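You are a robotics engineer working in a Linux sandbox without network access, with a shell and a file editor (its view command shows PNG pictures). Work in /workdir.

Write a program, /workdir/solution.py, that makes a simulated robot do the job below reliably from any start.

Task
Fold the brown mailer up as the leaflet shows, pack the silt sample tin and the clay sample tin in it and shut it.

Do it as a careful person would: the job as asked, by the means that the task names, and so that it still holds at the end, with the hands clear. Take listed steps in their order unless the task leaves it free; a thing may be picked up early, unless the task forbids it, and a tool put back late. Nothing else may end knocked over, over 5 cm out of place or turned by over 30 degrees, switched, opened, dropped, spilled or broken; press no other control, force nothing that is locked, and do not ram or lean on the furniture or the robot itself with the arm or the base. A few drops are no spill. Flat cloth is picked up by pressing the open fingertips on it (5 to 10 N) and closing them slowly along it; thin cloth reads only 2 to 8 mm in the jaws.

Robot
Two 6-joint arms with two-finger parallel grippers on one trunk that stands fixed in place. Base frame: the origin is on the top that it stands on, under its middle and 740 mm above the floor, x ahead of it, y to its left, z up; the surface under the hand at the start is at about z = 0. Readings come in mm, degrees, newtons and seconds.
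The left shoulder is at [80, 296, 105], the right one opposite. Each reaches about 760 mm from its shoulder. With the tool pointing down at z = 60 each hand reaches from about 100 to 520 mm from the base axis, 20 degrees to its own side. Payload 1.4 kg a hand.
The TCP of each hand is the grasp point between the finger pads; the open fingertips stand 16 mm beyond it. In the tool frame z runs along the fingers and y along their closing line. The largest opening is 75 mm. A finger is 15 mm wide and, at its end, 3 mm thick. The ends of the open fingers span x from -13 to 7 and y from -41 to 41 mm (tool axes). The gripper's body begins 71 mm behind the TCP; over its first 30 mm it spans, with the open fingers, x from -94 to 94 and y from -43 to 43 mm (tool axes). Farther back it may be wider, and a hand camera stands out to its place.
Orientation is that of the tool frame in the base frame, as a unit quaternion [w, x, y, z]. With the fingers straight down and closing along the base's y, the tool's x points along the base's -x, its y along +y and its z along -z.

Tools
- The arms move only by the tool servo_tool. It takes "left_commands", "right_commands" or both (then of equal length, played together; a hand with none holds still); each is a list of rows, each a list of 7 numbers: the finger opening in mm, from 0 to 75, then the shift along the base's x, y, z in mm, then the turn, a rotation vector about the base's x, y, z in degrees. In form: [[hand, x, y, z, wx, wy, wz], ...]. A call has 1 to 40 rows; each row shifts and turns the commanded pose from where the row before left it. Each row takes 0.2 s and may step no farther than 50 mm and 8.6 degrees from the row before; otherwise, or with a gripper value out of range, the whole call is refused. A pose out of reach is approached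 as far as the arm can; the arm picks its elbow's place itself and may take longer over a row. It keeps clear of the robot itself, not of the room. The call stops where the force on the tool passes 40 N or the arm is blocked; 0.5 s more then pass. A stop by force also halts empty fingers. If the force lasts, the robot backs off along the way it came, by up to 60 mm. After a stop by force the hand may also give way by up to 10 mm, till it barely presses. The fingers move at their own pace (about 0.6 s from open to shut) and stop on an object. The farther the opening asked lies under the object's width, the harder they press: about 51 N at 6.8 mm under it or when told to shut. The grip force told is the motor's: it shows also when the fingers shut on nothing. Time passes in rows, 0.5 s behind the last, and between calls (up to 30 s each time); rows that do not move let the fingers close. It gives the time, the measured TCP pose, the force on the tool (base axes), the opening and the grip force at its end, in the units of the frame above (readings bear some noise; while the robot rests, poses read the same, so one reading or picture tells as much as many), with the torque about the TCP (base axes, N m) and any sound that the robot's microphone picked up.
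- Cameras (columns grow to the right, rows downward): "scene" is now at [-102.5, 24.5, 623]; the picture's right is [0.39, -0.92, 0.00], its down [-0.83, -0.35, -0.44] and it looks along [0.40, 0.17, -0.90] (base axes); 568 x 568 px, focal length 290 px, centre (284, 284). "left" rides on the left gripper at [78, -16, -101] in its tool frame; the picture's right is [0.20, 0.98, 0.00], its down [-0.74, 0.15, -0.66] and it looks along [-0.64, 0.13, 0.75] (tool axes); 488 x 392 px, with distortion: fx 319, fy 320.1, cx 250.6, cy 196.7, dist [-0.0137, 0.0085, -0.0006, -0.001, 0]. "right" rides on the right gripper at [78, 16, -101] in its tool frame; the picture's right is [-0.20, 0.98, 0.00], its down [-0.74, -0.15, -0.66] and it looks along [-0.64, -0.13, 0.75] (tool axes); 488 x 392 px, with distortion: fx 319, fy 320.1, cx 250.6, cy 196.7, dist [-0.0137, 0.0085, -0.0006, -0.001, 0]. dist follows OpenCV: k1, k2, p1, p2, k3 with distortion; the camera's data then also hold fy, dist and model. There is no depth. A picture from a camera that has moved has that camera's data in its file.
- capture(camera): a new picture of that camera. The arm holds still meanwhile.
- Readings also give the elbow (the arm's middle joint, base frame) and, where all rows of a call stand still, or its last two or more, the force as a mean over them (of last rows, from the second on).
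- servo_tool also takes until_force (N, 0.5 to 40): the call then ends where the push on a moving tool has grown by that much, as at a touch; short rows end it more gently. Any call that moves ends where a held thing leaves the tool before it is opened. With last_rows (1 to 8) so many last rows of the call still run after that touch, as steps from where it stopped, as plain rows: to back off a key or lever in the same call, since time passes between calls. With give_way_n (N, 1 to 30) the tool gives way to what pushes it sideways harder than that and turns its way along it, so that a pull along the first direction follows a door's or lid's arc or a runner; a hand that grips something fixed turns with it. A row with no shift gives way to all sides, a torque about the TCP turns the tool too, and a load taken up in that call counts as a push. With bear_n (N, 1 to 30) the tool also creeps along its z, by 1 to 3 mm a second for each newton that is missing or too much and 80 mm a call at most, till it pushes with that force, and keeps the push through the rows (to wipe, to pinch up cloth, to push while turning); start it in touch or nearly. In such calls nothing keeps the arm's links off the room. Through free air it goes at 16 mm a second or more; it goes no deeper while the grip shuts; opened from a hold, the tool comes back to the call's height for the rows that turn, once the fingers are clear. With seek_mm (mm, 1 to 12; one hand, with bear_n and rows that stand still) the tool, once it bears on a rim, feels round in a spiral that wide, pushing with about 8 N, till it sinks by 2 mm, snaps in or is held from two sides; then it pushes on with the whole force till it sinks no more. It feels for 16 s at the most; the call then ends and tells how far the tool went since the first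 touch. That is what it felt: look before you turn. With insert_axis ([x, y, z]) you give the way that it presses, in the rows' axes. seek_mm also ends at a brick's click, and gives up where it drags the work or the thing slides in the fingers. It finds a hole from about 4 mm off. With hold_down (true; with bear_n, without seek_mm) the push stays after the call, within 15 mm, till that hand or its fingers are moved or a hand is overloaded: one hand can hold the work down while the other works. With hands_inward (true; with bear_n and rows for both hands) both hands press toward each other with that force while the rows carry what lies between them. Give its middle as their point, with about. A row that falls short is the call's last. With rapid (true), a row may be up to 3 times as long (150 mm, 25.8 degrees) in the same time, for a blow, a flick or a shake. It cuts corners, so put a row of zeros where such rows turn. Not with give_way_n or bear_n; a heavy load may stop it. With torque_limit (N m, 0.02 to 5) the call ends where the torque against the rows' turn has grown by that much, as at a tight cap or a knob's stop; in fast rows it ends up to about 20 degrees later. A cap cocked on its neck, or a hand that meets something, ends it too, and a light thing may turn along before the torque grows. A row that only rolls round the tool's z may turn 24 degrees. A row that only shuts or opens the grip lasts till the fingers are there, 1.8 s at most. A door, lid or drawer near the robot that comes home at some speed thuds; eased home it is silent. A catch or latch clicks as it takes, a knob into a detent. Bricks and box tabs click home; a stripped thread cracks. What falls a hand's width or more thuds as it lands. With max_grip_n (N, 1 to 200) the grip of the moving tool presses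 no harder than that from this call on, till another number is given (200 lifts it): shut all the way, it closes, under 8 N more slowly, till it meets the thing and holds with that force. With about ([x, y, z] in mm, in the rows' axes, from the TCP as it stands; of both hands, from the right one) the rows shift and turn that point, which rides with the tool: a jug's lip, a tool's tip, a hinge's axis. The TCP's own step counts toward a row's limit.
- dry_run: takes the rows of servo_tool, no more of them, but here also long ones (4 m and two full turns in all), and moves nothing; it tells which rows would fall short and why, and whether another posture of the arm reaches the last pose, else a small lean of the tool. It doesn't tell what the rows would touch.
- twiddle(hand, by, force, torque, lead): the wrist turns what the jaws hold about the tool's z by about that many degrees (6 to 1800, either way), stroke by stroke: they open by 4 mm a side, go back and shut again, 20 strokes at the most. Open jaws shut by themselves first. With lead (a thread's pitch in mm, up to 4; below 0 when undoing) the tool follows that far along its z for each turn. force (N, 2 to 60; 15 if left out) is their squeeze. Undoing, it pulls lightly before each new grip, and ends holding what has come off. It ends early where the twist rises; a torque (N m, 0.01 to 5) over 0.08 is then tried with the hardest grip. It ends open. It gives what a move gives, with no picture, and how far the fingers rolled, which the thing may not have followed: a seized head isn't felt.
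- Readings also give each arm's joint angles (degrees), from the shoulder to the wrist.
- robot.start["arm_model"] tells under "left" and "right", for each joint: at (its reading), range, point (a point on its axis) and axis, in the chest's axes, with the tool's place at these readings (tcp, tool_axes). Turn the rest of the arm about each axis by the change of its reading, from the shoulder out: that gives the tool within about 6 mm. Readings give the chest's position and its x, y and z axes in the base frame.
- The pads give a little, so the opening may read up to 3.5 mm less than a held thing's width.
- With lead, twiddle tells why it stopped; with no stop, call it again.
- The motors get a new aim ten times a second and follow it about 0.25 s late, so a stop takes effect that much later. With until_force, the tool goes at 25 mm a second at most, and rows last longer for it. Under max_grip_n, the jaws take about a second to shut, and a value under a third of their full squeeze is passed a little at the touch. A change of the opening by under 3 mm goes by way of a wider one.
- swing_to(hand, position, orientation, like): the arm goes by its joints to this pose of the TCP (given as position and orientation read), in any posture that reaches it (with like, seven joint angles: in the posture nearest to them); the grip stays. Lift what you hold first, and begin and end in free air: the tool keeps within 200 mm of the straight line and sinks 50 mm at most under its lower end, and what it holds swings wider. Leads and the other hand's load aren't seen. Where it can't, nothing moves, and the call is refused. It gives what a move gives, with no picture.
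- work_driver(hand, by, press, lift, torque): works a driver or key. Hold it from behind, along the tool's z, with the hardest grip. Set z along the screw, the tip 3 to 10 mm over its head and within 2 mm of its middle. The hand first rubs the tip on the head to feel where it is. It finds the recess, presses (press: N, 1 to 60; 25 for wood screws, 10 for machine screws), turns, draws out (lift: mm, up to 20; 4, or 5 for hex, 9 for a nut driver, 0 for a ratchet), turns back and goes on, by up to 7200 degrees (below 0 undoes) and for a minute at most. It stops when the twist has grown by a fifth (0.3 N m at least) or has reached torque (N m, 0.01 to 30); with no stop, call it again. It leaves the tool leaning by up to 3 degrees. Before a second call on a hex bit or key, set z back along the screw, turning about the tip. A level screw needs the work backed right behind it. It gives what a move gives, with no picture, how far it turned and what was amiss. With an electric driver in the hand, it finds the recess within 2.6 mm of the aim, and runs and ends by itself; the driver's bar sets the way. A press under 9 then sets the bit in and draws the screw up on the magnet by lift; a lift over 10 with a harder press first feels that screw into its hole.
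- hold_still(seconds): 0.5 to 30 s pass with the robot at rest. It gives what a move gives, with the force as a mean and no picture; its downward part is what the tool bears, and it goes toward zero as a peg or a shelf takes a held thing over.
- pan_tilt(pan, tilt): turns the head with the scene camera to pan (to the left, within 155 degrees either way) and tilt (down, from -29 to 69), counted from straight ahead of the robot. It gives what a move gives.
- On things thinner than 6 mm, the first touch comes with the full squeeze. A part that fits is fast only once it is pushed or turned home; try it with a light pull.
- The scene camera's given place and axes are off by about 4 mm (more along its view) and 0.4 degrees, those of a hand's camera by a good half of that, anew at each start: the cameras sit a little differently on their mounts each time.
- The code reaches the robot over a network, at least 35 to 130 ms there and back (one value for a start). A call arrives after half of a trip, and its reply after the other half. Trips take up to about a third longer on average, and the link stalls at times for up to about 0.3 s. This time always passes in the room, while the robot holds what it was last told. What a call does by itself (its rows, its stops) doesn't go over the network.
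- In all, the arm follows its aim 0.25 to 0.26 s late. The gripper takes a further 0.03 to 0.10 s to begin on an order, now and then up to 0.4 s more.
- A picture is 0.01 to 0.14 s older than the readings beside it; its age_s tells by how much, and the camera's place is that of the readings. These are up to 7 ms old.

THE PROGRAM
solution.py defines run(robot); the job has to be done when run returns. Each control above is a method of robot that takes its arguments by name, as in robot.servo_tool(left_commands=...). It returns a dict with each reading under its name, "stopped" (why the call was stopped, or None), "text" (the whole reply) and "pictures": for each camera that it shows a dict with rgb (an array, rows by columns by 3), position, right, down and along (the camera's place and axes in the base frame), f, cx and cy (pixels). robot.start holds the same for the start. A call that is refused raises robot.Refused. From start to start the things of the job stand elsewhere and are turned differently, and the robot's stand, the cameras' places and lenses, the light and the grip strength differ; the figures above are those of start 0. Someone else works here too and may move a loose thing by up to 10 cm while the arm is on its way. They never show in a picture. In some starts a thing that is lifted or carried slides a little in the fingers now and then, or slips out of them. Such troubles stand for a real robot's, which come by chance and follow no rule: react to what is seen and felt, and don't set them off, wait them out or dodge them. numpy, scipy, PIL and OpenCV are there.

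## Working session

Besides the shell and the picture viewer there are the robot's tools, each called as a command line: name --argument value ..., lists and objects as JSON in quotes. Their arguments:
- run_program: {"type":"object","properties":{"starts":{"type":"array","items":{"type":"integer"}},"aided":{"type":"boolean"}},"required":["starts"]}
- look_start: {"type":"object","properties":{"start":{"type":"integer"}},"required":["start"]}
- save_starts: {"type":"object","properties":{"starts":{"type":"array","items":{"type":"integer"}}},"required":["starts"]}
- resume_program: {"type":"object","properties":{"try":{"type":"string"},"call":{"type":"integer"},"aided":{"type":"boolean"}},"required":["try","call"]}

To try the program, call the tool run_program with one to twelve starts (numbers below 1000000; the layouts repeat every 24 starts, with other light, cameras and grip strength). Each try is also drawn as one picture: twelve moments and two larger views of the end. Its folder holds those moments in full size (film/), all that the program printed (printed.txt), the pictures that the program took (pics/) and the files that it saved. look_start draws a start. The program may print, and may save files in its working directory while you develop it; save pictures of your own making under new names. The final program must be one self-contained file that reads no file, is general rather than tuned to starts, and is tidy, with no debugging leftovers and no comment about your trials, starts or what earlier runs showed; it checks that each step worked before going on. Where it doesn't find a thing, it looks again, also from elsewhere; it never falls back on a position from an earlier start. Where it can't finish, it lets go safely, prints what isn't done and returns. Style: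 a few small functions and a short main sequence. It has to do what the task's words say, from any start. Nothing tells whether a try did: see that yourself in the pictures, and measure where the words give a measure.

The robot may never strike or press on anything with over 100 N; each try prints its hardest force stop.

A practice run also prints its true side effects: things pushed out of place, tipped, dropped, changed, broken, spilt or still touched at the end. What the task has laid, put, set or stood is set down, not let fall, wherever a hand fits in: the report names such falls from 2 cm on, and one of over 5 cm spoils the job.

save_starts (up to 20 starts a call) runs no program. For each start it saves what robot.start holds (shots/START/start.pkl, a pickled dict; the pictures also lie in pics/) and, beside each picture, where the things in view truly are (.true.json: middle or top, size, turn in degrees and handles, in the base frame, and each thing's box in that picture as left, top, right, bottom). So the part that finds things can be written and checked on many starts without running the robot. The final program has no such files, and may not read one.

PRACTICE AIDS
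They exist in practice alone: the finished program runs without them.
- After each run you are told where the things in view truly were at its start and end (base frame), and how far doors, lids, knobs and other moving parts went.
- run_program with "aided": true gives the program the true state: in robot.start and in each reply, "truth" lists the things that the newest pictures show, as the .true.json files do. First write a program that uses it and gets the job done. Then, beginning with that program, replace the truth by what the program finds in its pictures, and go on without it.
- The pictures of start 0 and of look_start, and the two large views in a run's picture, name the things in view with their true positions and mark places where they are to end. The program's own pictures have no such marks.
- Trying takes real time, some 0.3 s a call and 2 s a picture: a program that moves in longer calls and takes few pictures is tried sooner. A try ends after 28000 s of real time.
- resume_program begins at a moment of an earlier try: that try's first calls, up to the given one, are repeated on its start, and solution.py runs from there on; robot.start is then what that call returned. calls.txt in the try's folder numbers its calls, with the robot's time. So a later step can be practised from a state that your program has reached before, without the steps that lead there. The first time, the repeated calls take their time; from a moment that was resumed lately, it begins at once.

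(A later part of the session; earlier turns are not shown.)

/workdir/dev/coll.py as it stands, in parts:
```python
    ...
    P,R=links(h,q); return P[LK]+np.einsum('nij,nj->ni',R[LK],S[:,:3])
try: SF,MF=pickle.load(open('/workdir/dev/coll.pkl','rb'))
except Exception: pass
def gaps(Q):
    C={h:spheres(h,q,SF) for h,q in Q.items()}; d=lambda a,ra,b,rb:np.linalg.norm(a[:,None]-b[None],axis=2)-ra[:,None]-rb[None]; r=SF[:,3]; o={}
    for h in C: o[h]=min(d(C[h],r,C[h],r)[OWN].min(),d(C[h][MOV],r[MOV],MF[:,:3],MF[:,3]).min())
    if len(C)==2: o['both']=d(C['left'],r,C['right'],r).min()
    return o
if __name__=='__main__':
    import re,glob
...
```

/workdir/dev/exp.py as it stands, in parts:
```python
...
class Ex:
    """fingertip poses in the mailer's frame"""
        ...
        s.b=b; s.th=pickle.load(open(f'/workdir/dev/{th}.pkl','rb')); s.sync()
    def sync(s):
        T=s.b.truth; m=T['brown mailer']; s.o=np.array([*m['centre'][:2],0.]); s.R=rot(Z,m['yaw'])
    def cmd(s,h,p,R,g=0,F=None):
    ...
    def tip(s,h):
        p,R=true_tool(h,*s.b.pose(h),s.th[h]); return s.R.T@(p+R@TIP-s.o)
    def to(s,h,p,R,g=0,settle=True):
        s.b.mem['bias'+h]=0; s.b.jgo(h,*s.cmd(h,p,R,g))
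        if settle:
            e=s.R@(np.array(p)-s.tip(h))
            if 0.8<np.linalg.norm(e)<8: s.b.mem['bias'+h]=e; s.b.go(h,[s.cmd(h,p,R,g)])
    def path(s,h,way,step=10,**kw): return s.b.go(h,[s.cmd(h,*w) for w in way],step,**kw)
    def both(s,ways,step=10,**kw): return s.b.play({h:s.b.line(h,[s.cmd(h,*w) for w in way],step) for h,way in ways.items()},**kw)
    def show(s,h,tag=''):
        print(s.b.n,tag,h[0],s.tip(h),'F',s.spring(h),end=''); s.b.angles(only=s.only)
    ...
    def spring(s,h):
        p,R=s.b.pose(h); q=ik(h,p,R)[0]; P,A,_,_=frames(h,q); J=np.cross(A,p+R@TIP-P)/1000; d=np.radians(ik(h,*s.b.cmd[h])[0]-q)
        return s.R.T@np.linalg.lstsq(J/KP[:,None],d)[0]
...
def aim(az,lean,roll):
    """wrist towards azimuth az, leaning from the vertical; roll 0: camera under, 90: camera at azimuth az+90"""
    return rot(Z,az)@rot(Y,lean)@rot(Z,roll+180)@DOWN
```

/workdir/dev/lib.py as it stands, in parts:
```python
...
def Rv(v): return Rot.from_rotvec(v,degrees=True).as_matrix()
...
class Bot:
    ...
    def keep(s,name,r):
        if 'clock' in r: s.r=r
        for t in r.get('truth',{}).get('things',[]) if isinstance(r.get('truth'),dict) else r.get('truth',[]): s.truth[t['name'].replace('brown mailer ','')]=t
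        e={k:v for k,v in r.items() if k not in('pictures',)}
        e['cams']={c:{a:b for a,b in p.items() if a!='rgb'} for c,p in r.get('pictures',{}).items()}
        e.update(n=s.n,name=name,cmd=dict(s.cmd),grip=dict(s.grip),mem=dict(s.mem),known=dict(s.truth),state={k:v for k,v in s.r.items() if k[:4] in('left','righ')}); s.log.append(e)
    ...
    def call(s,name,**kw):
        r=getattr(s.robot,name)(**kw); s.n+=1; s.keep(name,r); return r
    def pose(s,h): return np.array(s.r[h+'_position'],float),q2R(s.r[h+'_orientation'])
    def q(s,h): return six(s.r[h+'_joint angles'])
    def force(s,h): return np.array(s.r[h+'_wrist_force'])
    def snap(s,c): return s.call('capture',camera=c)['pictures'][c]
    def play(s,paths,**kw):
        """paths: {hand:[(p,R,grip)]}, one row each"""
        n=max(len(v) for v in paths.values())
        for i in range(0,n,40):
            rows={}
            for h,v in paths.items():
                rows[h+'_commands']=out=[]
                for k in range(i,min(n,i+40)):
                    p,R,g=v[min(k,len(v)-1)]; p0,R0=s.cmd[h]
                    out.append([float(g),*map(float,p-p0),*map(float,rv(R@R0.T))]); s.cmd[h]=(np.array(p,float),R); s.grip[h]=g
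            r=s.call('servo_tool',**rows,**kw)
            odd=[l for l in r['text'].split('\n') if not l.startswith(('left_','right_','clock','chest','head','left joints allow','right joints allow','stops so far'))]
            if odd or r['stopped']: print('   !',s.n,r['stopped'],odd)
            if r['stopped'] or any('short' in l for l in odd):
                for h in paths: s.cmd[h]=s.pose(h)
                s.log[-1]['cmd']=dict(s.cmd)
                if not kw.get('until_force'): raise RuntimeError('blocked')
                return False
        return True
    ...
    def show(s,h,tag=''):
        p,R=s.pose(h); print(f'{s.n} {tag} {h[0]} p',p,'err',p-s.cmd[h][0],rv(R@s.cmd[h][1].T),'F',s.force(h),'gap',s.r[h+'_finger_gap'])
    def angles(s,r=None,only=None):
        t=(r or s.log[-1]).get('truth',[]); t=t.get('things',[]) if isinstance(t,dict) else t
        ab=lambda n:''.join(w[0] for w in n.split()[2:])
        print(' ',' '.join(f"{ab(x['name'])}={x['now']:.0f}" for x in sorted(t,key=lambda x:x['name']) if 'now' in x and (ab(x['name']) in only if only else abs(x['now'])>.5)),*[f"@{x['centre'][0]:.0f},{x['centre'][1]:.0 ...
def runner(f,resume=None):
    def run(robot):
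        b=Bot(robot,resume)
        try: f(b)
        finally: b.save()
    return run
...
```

```bash
cd /workdir; cat > dev/mock.py <<'E'
import sys,runpy,os
sys.path.insert(0,'/workdir/dev')
from coll import *
def hull(h,g):
    s=SIDE[h]; P=[(x,y*(g/2+t),z) for y in(1,-1) for x,t,z in((-28,7,-11),(7,7,-11),(-55,22,-50),(7,25,-52))]
    return np.array(P+[(x,y,z) for x in(-94,7) for y in(-43,43) for z in(-62,-80)]+[(86+a,-18*s+b,-110+c) for a in(-15,15) for b in(-15,15) for c in(-15,15)])
class Mock:
    class Refused(Exception): pass
    mock=True
    def __init__(s,st,cmd=None):
        s.start=st; s.r={k:v for k,v in st.items() if k[:4] in('left','righ','cloc')}; s.p=cmd or {h:(np.array(st[h+'_position']),q2R(st[h+'_orientation'])) for h in H}; s.n=0; s.g={h:75 for h in H}; s.t=0
    def reply(s):
        s.n+=1; r=dict(s.r,text='',stopped=None,pictures={c:None for c in('scene','left','right')},clock=s.t); r['pictures']={}
        for h,(p,R) in s.p.items():
            q=Rot.from_matrix(R).as_quat(); j=ik(h,p,R)[0]; r[h+'_position']=p; r[h+'_orientation']=[q[3],*q[:3]]; r[h+'_joint angles']=np.insert(j,2,0); r[h+'_finger_gap']=s.g[h]
        return r
    def servo_tool(s,**kw):
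        rows={h:kw[h+'_commands'] for h in H if h+'_commands' in kw}; W={}
        for k in range(len(list(rows.values())[0])):
            for h,v in rows.items():
                r=np.array(v[k]); assert np.linalg.norm(r[1:4])<=50 and np.linalg.norm(r[4:])<=8.6,r; p,R=s.p[h]; s.p[h]=(p+r[1:4],Rv(r[4:])@R); s.g[h]=r[0]
            I={h:ik(h,*s.p[h]) for h in H}; G=gaps({h:I[h][0] for h in H}); s.t+=.2
            for h in H: G['joint '+h]=I[h][1]+5; G['table '+h]=(s.p[h][0]+hull(h,s.g[h])@s.p[h][1].T)[:,2].min()+8
            for a,v in G.items():
                if v<8 and v<W.get(a,(99,))[0]: W[a]=(round(float(v),1),k)
        s.t+=.6
        if W: print('  MOCK call',s.n+1,W)
        return s.reply()
    def capture(s,camera): r=s.reply(); r['pictures']={camera:{}}; return r
    def __getattr__(s,n): return lambda **kw:s.reply()
if __name__=='__main__':
    os.chdir('/tmp'); import json,io,contextlib
    if len(sys.argv)>2:
        e=[e for e in pickle.load(open(f'/workdir/runs/{sys.argv[1]}/log.pkl','rb')) if e['n']==int(sys.argv[2])][-1]
        m=Mock({**e['state'],'clock':0,'truth':list(e['known'].values())},dict(e['cmd'])); m.n=e['n']
    else:
        st=pickle.load(open(f'/workdir/shots/{sys.argv[1]}/start.pkl','rb')); st['truth']=json.load(open(f'/workdir/shots/{sys.argv[1]}/pics/000_scene.true.json'))['things']; m=Mock(st)
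    f=io.StringIO()
    try:
        with contextlib.redirect_stdout(f): runpy.run_path('/workdir/solution.py')['run'](m)
    finally: print('\n'.join(l for l in f.getvalue().split('\n') if 'MOCK' in l or 'unreach' in l),'\nmock time',round(m.t),'calls',m.n)
E
python3 - <<'E'
s=open('/workdir/dev/exp.py').read()
s=s.replace("""    def sync(s):
""","""    def sync(s,expect=None):
        if expect and 'Mock' in type(s.b.robot).__name__: s.b.truth['brown mailer']=dict(centre=expect[:2],yaw=expect[2])
""")
open('/workdir/dev/exp.py','w').write(s)
E
cat > solution.py <<'E'
import sys; sys.path.insert(0,'/workdir/dev')
from exp import *
def main(b):
    b.call('pan_tilt',pan=0,tilt=64)
    x=Ex(b); O={'left':aim(150,25,0),'right':aim(-25,25,0)}; P={'left':np.array([-60,110,3.]),'right':np.array([100,0,3.])}; F=[0,0,-4]
    for h in H: x.to(h,P[h]+[0,0,50],O[h],0); x.to(h,P[h]+[0,0,6],O[h],0)
    x.both({h:[(P[h],O[h],0),(P[h],O[h],0,F)] for h in H},step=4)
    for h in H: x.show(h)
    Rg=x.R.T@rot(Z,-90); og=x.R.T@(np.array([155,0,0])-x.o); G={h:og+Rg@P[h] for h in H}; C=dict(G)
    for k in range(3):
        x.both({h:[(C[h],O[h],0,F)] for h in H},step=4)
        for h in H: x.show(h); e=G[h]-x.tip(h); e[2]=0; C[h]=C[h]+e*.8*('Mock' not in str(b.robot))
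    x.both({h:[(G[h],O[h],0),(G[h]+[0,0,4],O[h],0),(G[h]+[0,0,40],O[h],0)] for h in H}); b.snap('scene'); b.angles(); x.sync([155,0,-90])
    h='right'; R=aim(20,30,-90); x.to(h,[150,0,60],R); x.to(h,[215,0,40],R)
    h='left'; R=aim(195,25,0); x.to(h,[-20,0,40],R); x.to(h,[-20,0,8],R); x.path(h,[([-20,0,3],R),([-20,0,3],R,0,[0,0,-10])],4); x.show(h)
    h='right'; R=aim(20,30,-90); x.to(h,[215,0,6],R); x.path(h,[([213,0,1.5],R),([212,0,0],R,0,[0,0,-1])],2); x.show(h); b.snap(h); b.snap('scene')
    for u in (206,203,200,197):
        x.path(h,[([u,0,0],R,0,[0,0,-1])],2); x.show(h)
    b.snap(h)
run=runner(main)
E
python3 dev/mock.py 18
```

```text
  MOCK call 12 {'right': (4.3, 5)}
  MOCK call 13 {'right': (-28.9, 2)}
  MOCK call 14 {'right': (-28.9, 0)}
  MOCK call 15 {'right': (-28.9, 0)}
  MOCK call 16 {'right': (-28.9, 0)}
  MOCK call 17 {'right': (-37.5, 0)}
  MOCK call 18 {'right': (-41.0, 4)}
  MOCK call 21 {'right': (-40.6, 0)}
  MOCK call 22 {'right': (-38.4, 0)}
  MOCK call 23 {'right': (-37.0, 0)}
  MOCK call 24 {'right': (-35.5, 0)} 
mock time 32 calls 25
```

```bash
cd /workdir; sed -i 's/rot(Z,-90); og=x.R.T@(np.array(\[155,0,0\])/rot(Z,-80); og=x.R.T@(np.array([140,80,0])/; s/x.sync(\[155,0,-90\])/x.sync([140,80,-80])/; s/aim(20,30,-90)/aim(10,30,-90)/g; s/\[-60,110,3.\]/[-40,140,3.]/; s/aim(150,25,0)/aim(140,15,0)/; s/aim(195,25,0)/aim(170,15,0)/; s/\[-20,0,/[20,20,/g' solution.py; python3 dev/mock.py 18
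```

```text
 
mock time 33 calls 25
```

run_program --starts '[18]' --aided true

```text
start 18: the program ran to its end; ended at 42 s after 33 calls; force stops 0; side effects: mailer is still touched; picture: runs/012_start18/film.png
truly, at the start (base frame, mm): brown mailer middle [149.0, 2.0, 2.0], turned -61.0 degrees; silt sample tin middle [273.0, 283.0, 12.0], turned -64.0 degrees; brown mailer inside top [152.0, 4.0, 3.0], turned -61.0 degrees; clay sample tin middle [274.0, -199.0, 12.0], turned -17.0 degrees; brown mailer tuck flap middle [357.0, 117.0, 2.0], turned to -0.0 degrees (shut 90.0, open 0.0); brown mailer left lid wing middle [244.0, 165.0, 2.0], turned to 0.0 degrees (shut 90.0, open 0.0); brown mailer right inner wall middle [234.0, -153.0, 2.0], turned to 0.0 degrees (shut 90.0, open 0.0); brown mailer lid middle [290.0, 80.0, 2.0], turned to -0.0 degrees (shut 90.0, open 0.0); brown mailer right wall top middle [220.0, -126.0, 2.0], turned to 0.0 degrees (shut 90.0, open 0.0); mailer leaflet middle [522.0, 22.0, 133.0], turned -93.0 degrees; brown mailer right back ear middle [271.0, -54.0, 2.0], turned to 0.0 degrees (shut 90.0, open 0.0); brown mailer right outer wall middle [205.0, -99.0, 2.0], turned to -0.0 degrees (shut 90.0, open 0.0); brown mailer left back ear middle [167.0, 136.0, 2.0], turned to 0.0 degrees (shut 90.0, open 0.0); brown mailer right lid wing middle [338.0, -5.0, 2.0], turned to 0.0 degrees (shut 90.0, open 0.0); brown mailer back wall middle [220.0, 42.0, 2.0], turned to -0.0 degrees (shut 90.0, open 0.0); brown mailer right front ear middle [131.0, -131.0, 2.0], turned to -0.0 degrees (shut 90.0, open 0.0)
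truly, at the end (base frame, mm): brown mailer middle [140.0, 71.0, 2.0], turned -75.0 degrees; silt sample tin middle [273.0, 283.0, 12.0], turned -64.0 degrees; brown mailer inside top [144.0, 72.0, 3.0], turned -75.0 degrees; clay sample tin middle [274.0, -199.0, 12.0], turned -17.0 degrees; brown mailer right inner wall middle [185.0, -100.0, 2.0], turned to 0.0 degrees (shut 90.0, open 0.0); brown mailer back wall middle [219.0, 92.0, 2.0], turned to 0.0 degrees (shut 90.0, open 0.0); brown mailer right wall top middle [177.0, -71.0, 2.0], turned to 1.1 degrees (shut 90.0, open 0.0); brown mailer front wall middle [61.0, 50.0, 2.0], turned to 0.3 degrees (shut 90.0, open 0.0); brown mailer right outer wall middle [170.0, -41.0, 2.0], turned to 0.0 degrees (shut 90.0, open 0.0); brown mailer right back ear middle [245.0, -13.0, 2.0], turned to 0.1 degrees (shut 90.0, open 0.0); brown mailer left outer wall middle [111.0, 183.0, 2.0], turned to 0.0 degrees (shut 90.0, open 0.0); brown mailer right front ear middle [90.0, -54.0, 2.0], turned to 0.1 degrees (shut 90.0, open 0.0); brown mailer left back ear middle [190.0, 196.0, 2.0], turned to 0.1 degrees (shut 90.0, open 0.0); brown mailer lid middle [296.0, 112.0, 2.0], turned to -0.0 degrees (shut 90.0, open 0.0); brown mailer left front ear middle [35.0, 156.0, 2.0], turned to 0.1 degrees (shut 90.0, open 0.0); brown mailer left wall top middle [103.0, 213.0, 2.0], turned to 0.0 degrees (shut 90.0, open 0.0)
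truly, parts that move: brown mailer tuck flap turns from 90 (shut) to 0 (open) degrees: -0 at the start, -0 to 0.2 on the way, 0.2 at the end; brown mailer left lid wing turns from 90 (shut) to 0 (open) degrees: 0 at the start, 0 to 0.1 on the way, 0.1 at the end; brown mailer right inner wall turns from 90 (shut) to 0 (open) degrees: 0 at the start, 0 to 0 on the way, 0 at the end; brown mailer lid turns from 90 (shut) to 0 (open) degrees: -0 at the start, -0 to -0 on the way, -0 at the end; brown mailer right wall top turns from 90 (shut) to 0 (open) degrees: 0 at the start, 0 to 1.3 on the way, 1.1 at the end; brown mailer right back ear turns from 90 (shut) to 0 (open) degrees: 0 at the start, 0 to 0.1 on the way, 0.1 at the end; brown mailer right outer wall turns from 90 (shut) to 0 (open) degrees: -0 at the start, -0 to -0 on the way, 0 at the end; brown mailer left back ear turns from 90 (shut) to 0 (open) degrees: 0 at the start, 0 to 0.1 on the way, 0.1 at the end
9  l [-39.5 139.9   3.8] F [ 0.3 -0.2 -6.6]   @149,2,2 -61 t0
9  r [100.4  -1.5   5.4] F [ -2.7   2.  -15.9]   @149,2,2 -61 t0
10  l [-58.6 175.    3.8] F [-1.1  0.7 -6.1]  rwt=1 @147,44,2 -69 t0
10  r [55.6  1.1  1.9] F [-13.9  -0.5 -21.1]  rwt=1 @147,44,2 -69 t0
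11  l [-66.2 179.6   3.9] F [ 0.  -1.1 -6.7]  rwt=1 @141,69,2 -75 t0
11  r [26.5 -1.5  2.4] F [-13.   -0.3 -21.5]  rwt=1 @141,69,2 -75 t0
12  l [-66.3 178.7   3.7] F [ 0.5 -2.2 -5.3]  rwt=1 @140,71,2 -75 t0
12  r [23.9 -1.7  2.5] F [-13.5  -0.5 -22.6]  rwt=1 @140,71,2 -75 t0
  rwt=1 @140,71,2 -75 t0
23  l [18.7 20.2  2.5] F [  0.8   0.8 -16.6]  rwt=1 @140,71,2 -75 t0
26  r [213.   -1.6   2.3] F [-4.3 -1.2 -8.2]  rwt=1 @140,71,2 -75 t0
29  r [212.4  -2.1   1.9] F [ -9.5  -2.9 -15. ]  rwt=1 @140,71,2 -75 t0
30  r [212.2  -2.4   1.9] F [-12.4  -3.8 -18.7]  rwt=1 @140,71,2 -75 t0
31  r [212.1  -2.8   1.6] F [-14.8  -4.6 -22.2]  rwt=1 @140,71,2 -75 t0
32  r [211.7  -4.2   0.8] F [-15.9  -4.4 -22.4]  rwt=1 @140,71,2 -75 t0
```

```bash
cd /workdir; rm /tmp/m.png; python3 dev/mont.py -c 4 -s 0.9
```

```text
/workdir/runs/012_start18 4
```

View /tmp/m.png

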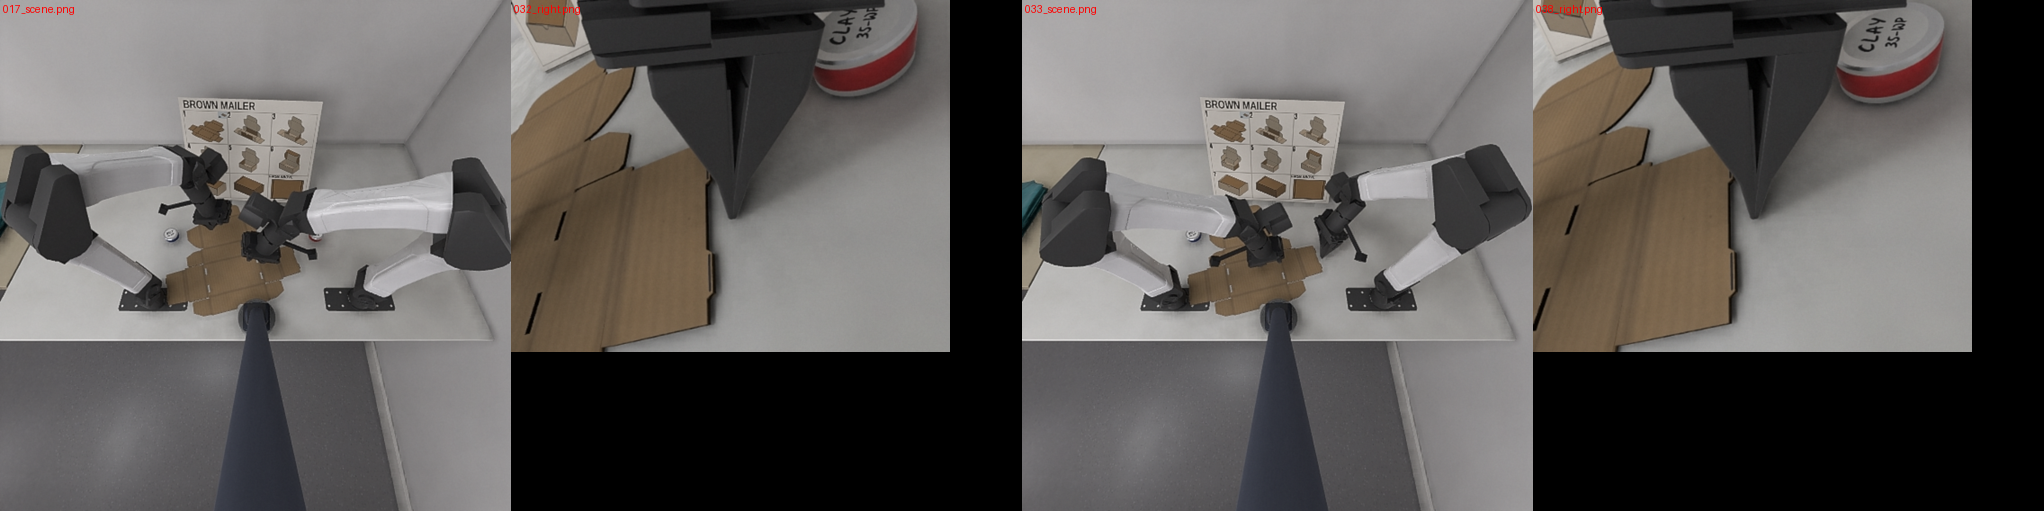

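```bash
cd /workdir; cat >> dev/exp.py <<'E'
def floor(x,h,p,R,g=0,z0=6):
    """finds the height at which the tip touches"""
    p=np.array([p[0],p[1],z0],float); x.to(h,p+[0,0,8],R,g); x.path(h,[(p,R,g)]); ax=R[:,2]/-R[2,2]
    for k in range(10):
        p=p+ax*1.5; x.path(h,[(p,R,g)]); f=x.spring(h)@R[:,2]
        if f>4: break
    z=x.tip(h)[2]+.06*f; x.show(h,f'floor {z:.1f}'); x.path(h,[(p-ax*4,R,g)]); return z
def settle(x,h,p,R,g=0,n=3,tol=.5,F=None):
    for k in range(n):
        x.path(h,[(p,R,g,F)],3); e=np.array(p)-x.tip(h)
        if abs(e[2])<tol and np.linalg.norm(e)<2.5*tol: break
        x.b.mem['bias'+h]=x.b.mem['bias'+h]+x.R@e*.8
E
cat > solution.py <<'E'
import sys; sys.path.insert(0,'/workdir/dev')
from exp import *
def main(b):
    x=Ex(b); h='right'; R=aim(0,12,-90)
    x.to(h,[212,0,30],R); z=floor(x,h,[212,0],R); settle(x,h,[209,0,z+1.2],R); x.show(h)
    for p in ([205,0,1.2],[201,0,1.4],[197,0,2.5],[194,0,6],[191,0,11],[186,0,18],[175,0,25],[160,0,25],[145,0,25],[130,0,25],[115,0,25],[100,0,25],[92,0,25],[130,0,25],[200,0,25]):
        x.path(h,[(np.add(p,[0,0,z]),R)],3); x.show(h)
        if p[0] in (197,186,145,92,200): b.snap(h)
    b.snap('scene'); b.angles()
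run=runner(main,('012_start18',23))
E
python3 dev/mock.py 012_start18 23
```

```text
  MOCK call 49 {'both': (6.7, 5)}
  MOCK call 51 {'both': (-7.9, 5)}
  MOCK call 52 {'both': (-20.7, 5)}
  MOCK call 53 {'both': (-30.8, 5)}
  MOCK call 54 {'both': (-34.4, 2)}
  MOCK call 56 {'both': (-33.2, 0)}
  MOCK call 57 {'both': (-5.1, 0)} 
mock time 39 calls 59
```

```bash
cd /workdir; ls; ls runs; cat solution.py; echo ------; cat dev/lib.py; echo ------; cat dev/exp.py
```

```text
dev
pics
runs
shots
solution.py
start0
003_start18
004_start18
005_start18
005_start42
006_start18
007_start18
008_start18
009_start18
010_start18
011_start1
012_start18
import sys; sys.path.insert(0,'/workdir/dev')
from exp import *
def main(b):
    x=Ex(b); h='right'; R=aim(0,12,-90)
    x.to(h,[212,0,30],R); z=floor(x,h,[212,0],R); settle(x,h,[209,0,z+1.2],R); x.show(h)
    for p in ([205,0,1.2],[201,0,1.4],[197,0,2.5],[194,0,6],[191,0,11],[186,0,18],[175,0,25],[160,0,25],[145,0,25],[130,0,25],[115,0,25],[100,0,25],[92,0,25],[130,0,25],[200,0,25]):
        x.path(h,[(np.add(p,[0,0,z]),R)],3); x.show(h)
        if p[0] in (197,186,145,92,200): b.snap(h)
    b.snap('scene'); b.angles()
run=runner(main,('012_start18',23))
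------
import pickle, os, sys, time
from kin import *
np.set_printoptions(precision=1,suppress=True,linewidth=200)
H=('left','right')
def rv(R): return Rot.from_matrix(R).as_rotvec(degrees=True)
def Rv(v): return Rot.from_rotvec(v,degrees=True).as_matrix()
CAMR={}
for h,s in SIDE.items():
    al=unit([-0.643,0.133*s,0.754]); ri=unit([0.202*s,0.979,0]); ri=unit(ri-al*(ri@al))
    CAMR[h]=np.column_stack([ri,np.cross(al,ri),al])
def look(h,eye,target,up=Z):
    """tool pose for camera at eye, looking at target; picture's down ~ up"""
    al=unit(np.array(target,float)-eye); dn=unit(np.array(up,float)-al*(al@up)); C=np.column_stack([np.cross(dn,al),dn,al])
    R=C@CAMR[h].T
    return np.array(eye,float)-R@CAMP[h],R
class Bot:
    def __init__(s,robot,resume=None):
        s.robot=robot; s.r=robot.start; s.log=[]; s.n=0; s.truth={}
        s.cmd={h:s.pose(h) for h in H}; s.grip={h:75. for h in H}; s.mem={}
        if resume:
            st=pickle.load(open(f'/workdir/runs/{resume[0]}/log.pkl','rb'))
            e=[e for e in st if e['n']==resume[1]][-1]
            s.cmd=e['cmd']; s.grip=e['grip']; s.n=e['n']; s.mem=e['mem']; s.truth=e['known']
        s.keep('start',robot.start)
    def keep(s,name,r):
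        if 'clock' in r: s.r=r
        for t in r.get('truth',{}).get('things',[]) if isinstance(r.get('truth'),dict) else r.get('truth',[]): s.truth[t['name'].replace('brown mailer ','')]=t
        e={k:v for k,v in r.items() if k not in('pictures',)}
        e['cams']={c:{a:b for a,b in p.items() if a!='rgb'} for c,p in r.get('pictures',{}).items()}
        e.update(n=s.n,name=name,cmd=dict(s.cmd),grip=dict(s.grip),mem=dict(s.mem),known=dict(s.truth),state={k:v for k,v in s.r.items() if k[:4] in('left','righ')}); s.log.append(e)
    def save(s): pickle.dump(s.log,open('log.pkl','wb'))
    def call(s,name,**kw):
        r=getattr(s.robot,name)(**kw); s.n+=1; s.keep(name,r); return r
    def pose(s,h): return np.array(s.r[h+'_position'],float),q2R(s.r[h+'_orientation'])
    def q(s,h): return six(s.r[h+'_joint angles'])
    def force(s,h): return np.array(s.r[h+'_wrist_force'])
    def snap(s,c): return s.call('capture',camera=c)['pictures'][c]
    def play(s,paths,**kw):
        """paths: {hand:[(p,R,grip)]}, one row each"""
        n=max(len(v) for v in paths.values())
        for i in range(0,n,40):
            rows={}
            for h,v in paths.items():
                rows[h+'_commands']=out=[]
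                for k in range(i,min(n,i+40)):
                    p,R,g=v[min(k,len(v)-1)]; p0,R0=s.cmd[h]
                    out.append([float(g),*map(float,p-p0),*map(float,rv(R@R0.T))]); s.cmd[h]=(np.array(p,float),R); s.grip[h]=g
            r=s.call('servo_tool',**rows,**kw)
            odd=[l for l in r['text'].split('\n') if not l.startswith(('left_','right_','clock','chest','head','left joints allow','right joints allow','stops so far'))]
            if odd or r['stopped']: print('   !',s.n,r['stopped'],odd)
            if r['stopped'] or any('short' in l for l in odd):
                for h in paths: s.cmd[h]=s.pose(h)
                s.log[-1]['cmd']=dict(s.cmd)
                if not kw.get('until_force'): raise RuntimeError('blocked')
                return False
        return True
    def line(s,h,way,step=25,turn=7):
        out=[]; p0,R0=s.cmd[h]; g0=s.grip[h]
        for w in way:
            p=np.array(w[0],float); R=w[1] if len(w)>1 and w[1] is not None else R0; g=w[2] if len(w)>2 else g0
            v=rv(R@R0.T); n=max(1,int(np.ceil(max(np.linalg.norm(p-p0)/step,np.linalg.norm(v)/turn))))
            out+=[(p0+(p-p0)*k/n,Rv(v*k/n)@R0,g) for k in range(1,n+1)]; p0,R0,g0=p,R,g
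        return out
    def go(s,h,way,step=25,turn=7,**kw): return s.play({h:s.line(h,way,step,turn)},**kw)
    def jline(s,h,p,R,g=None,step=35,turn=7.5):
        q0=ik(h,*s.cmd[h])[0]; q1,m=ik(h,p,R); g=s.grip[h] if g is None else g
        if m<0: print('   unreachable',h,p,q1,m)
        n=1
        while True:
            P=[fk(h,q0+(q1-q0)*k/n) for k in range(n+1)]
            if all(np.linalg.norm(a[0]-b[0])<step and np.linalg.norm(rv(a[1]@b[1].T))<turn for a,b in zip(P,P[1:])): break
            n+=1
        return [(a[0],a[1],g) for a in P[1:]]
    def jgo(s,h,p,R,g=None): return s.play({h:s.jline(h,np.array(p,float),R,g)})
    def show(s,h,tag=''):
        p,R=s.pose(h); print(f'{s.n} {tag} {h[0]} p',p,'err',p-s.cmd[h][0],rv(R@s.cmd[h][1].T),'F',s.force(h),'gap',s.r[h+'_finger_gap'])
    def angles(s,r=None,only=None):
        t=(r or s.log[-1]).get('truth',[]); t=t.get('things',[]) if isinstance(t,dict) else t
        ab=lambda n:''.join(w[0] for w in n.split()[2:])
        print(' ',' '.join(f"{ab(x['name'])}={x['now']:.0f}" for x in sorted(t,key=lambda x:x['name']) if 'now' in x and (ab(x['name']) in only if only else abs(x['now'])>.5)),*[f"@{x['centre'][0]:.0f},{x['centre'][1]:.0f},{x['centre'][2]:.0f} {x['yaw']:.0f} t{x['tilt']}" for x in t if x['name']=='brown mailer'])
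def runner(f,resume=None):
    def run(robot):
        b=Bot(robot,resume)
        try: f(b)
        finally: b.save()
    return run
DOWN=np.diag([-1.,1,-1])
------
from cal import *
TIP=np.array([1.,0,14.2])
KP=np.array([250,330,330,17,17,9.])
class Ex:
    """fingertip poses in the mailer's frame"""
    def __init__(s,b,th='th18'):
        s.b=b; s.th=pickle.load(open(f'/workdir/dev/{th}.pkl','rb')); s.sync()
    def sync(s,expect=None):
        if expect and 'Mock' in type(s.b.robot).__name__: s.b.truth['brown mailer']=dict(centre=expect[:2],yaw=expect[2])
        T=s.b.truth; m=T['brown mailer']; s.o=np.array([*m['centre'][:2],0.]); s.R=rot(Z,m['yaw'])
    def cmd(s,h,p,R,g=0,F=None):
        R=s.R@R; a,A=read_for(h,s.o+s.R@np.array(p,float)-R@TIP,R,s.th[h]); a=a+s.b.mem.get('bias'+h,0)
        q,m=ik(h,a,A)
        if m<0: raise RuntimeError(f'unreachable {h} {p} {q}')
        if F is not None:
            P,Ax,_,_=frames(h,q); t=a+A@TIP; a,A=fk(h,q+np.degrees((np.cross(t-P,s.R@np.array(F,float))*Ax).sum(1)/1000/KP))
        return a,A,g
    def tip(s,h):
        p,R=true_tool(h,*s.b.pose(h),s.th[h]); return s.R.T@(p+R@TIP-s.o)
    def to(s,h,p,R,g=0,settle=True):
        s.b.mem['bias'+h]=0; s.b.jgo(h,*s.cmd(h,p,R,g))
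        if settle:
            e=s.R@(np.array(p)-s.tip(h))
            if 0.8<np.linalg.norm(e)<8: s.b.mem['bias'+h]=e; s.b.go(h,[s.cmd(h,p,R,g)])
    def path(s,h,way,step=10,**kw): return s.b.go(h,[s.cmd(h,*w) for w in way],step,**kw)
    def both(s,ways,step=10,**kw): return s.b.play({h:s.b.line(h,[s.cmd(h,*w) for w in way],step) for h,way in ways.items()},**kw)
    def show(s,h,tag=''):
        print(s.b.n,tag,h[0],s.tip(h),'F',s.spring(h),end=''); s.b.angles(only=s.only)
    only=None
    def spring(s,h):
        p,R=s.b.pose(h); q=ik(h,p,R)[0]; P,A,_,_=frames(h,q); J=np.cross(A,p+R@TIP-P)/1000; d=np.radians(ik(h,*s.b.cmd[h])[0]-q)
        return s.R.T@np.linalg.lstsq(J/KP[:,None],d)[0]
def ori(cam_az,lean=0,side=0):
    """camera side towards azimuth; lean: tip turned towards the camera side; side: roll about the tool's x"""
    return rot(Z,cam_az+180)@DOWN@rot(Y,lean)@rot(X,side)
def touch(x,h,p,R,g=0,F=4,z0=9):
    """lower in 1.5 mm steps until the force has grown by F"""
    p=np.array(p,float); p[2]=z0; x.to(h,p+[0,0,6],R,g); x.path(h,[(p,R,g)]); f0=x.b.force(h)[2]
    for k in range(14):
        p[2]-=1.5; x.path(h,[(p,R,g)]); f=x.b.force(h)[2]-f0
        if f>F-1.5: break
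    x.show(h,'touch'); return p

def aim(az,lean,roll):
    """wrist towards azimuth az, leaning from the vertical; roll 0: camera under, 90: camera at azimuth az+90"""
    return rot(Z,az)@rot(Y,lean)@rot(Z,roll+180)@DOWN
def floor(x,h,p,R,g=0,z0=6):
    """finds the height at which the tip touches"""
    p=np.array([p[0],p[1],z0],float); x.to(h,p+[0,0,8],R,g); x.path(h,[(p,R,g)]); ax=R[:,2]/-R[2,2]
    for k in range(10):
        p=p+ax*1.5; x.path(h,[(p,R,g)]); f=x.spring(h)@R[:,2]
        if f>4: break
    z=x.tip(h)[2]+.06*f; x.show(h,f'floor {z:.1f}'); x.path(h,[(p-ax*4,R,g)]); return z
def settle(x,h,p,R,g=0,n=3,tol=.5,F=None):
    for k in range(n):
        x.path(h,[(p,R,g,F)],3); e=np.array(p)-x.tip(h)
        if abs(e[2])<tol and np.linalg.norm(e)<2.5*tol: break
        x.b.mem['bias'+h]=x.b.mem['bias'+h]+x.R@e*.8
```

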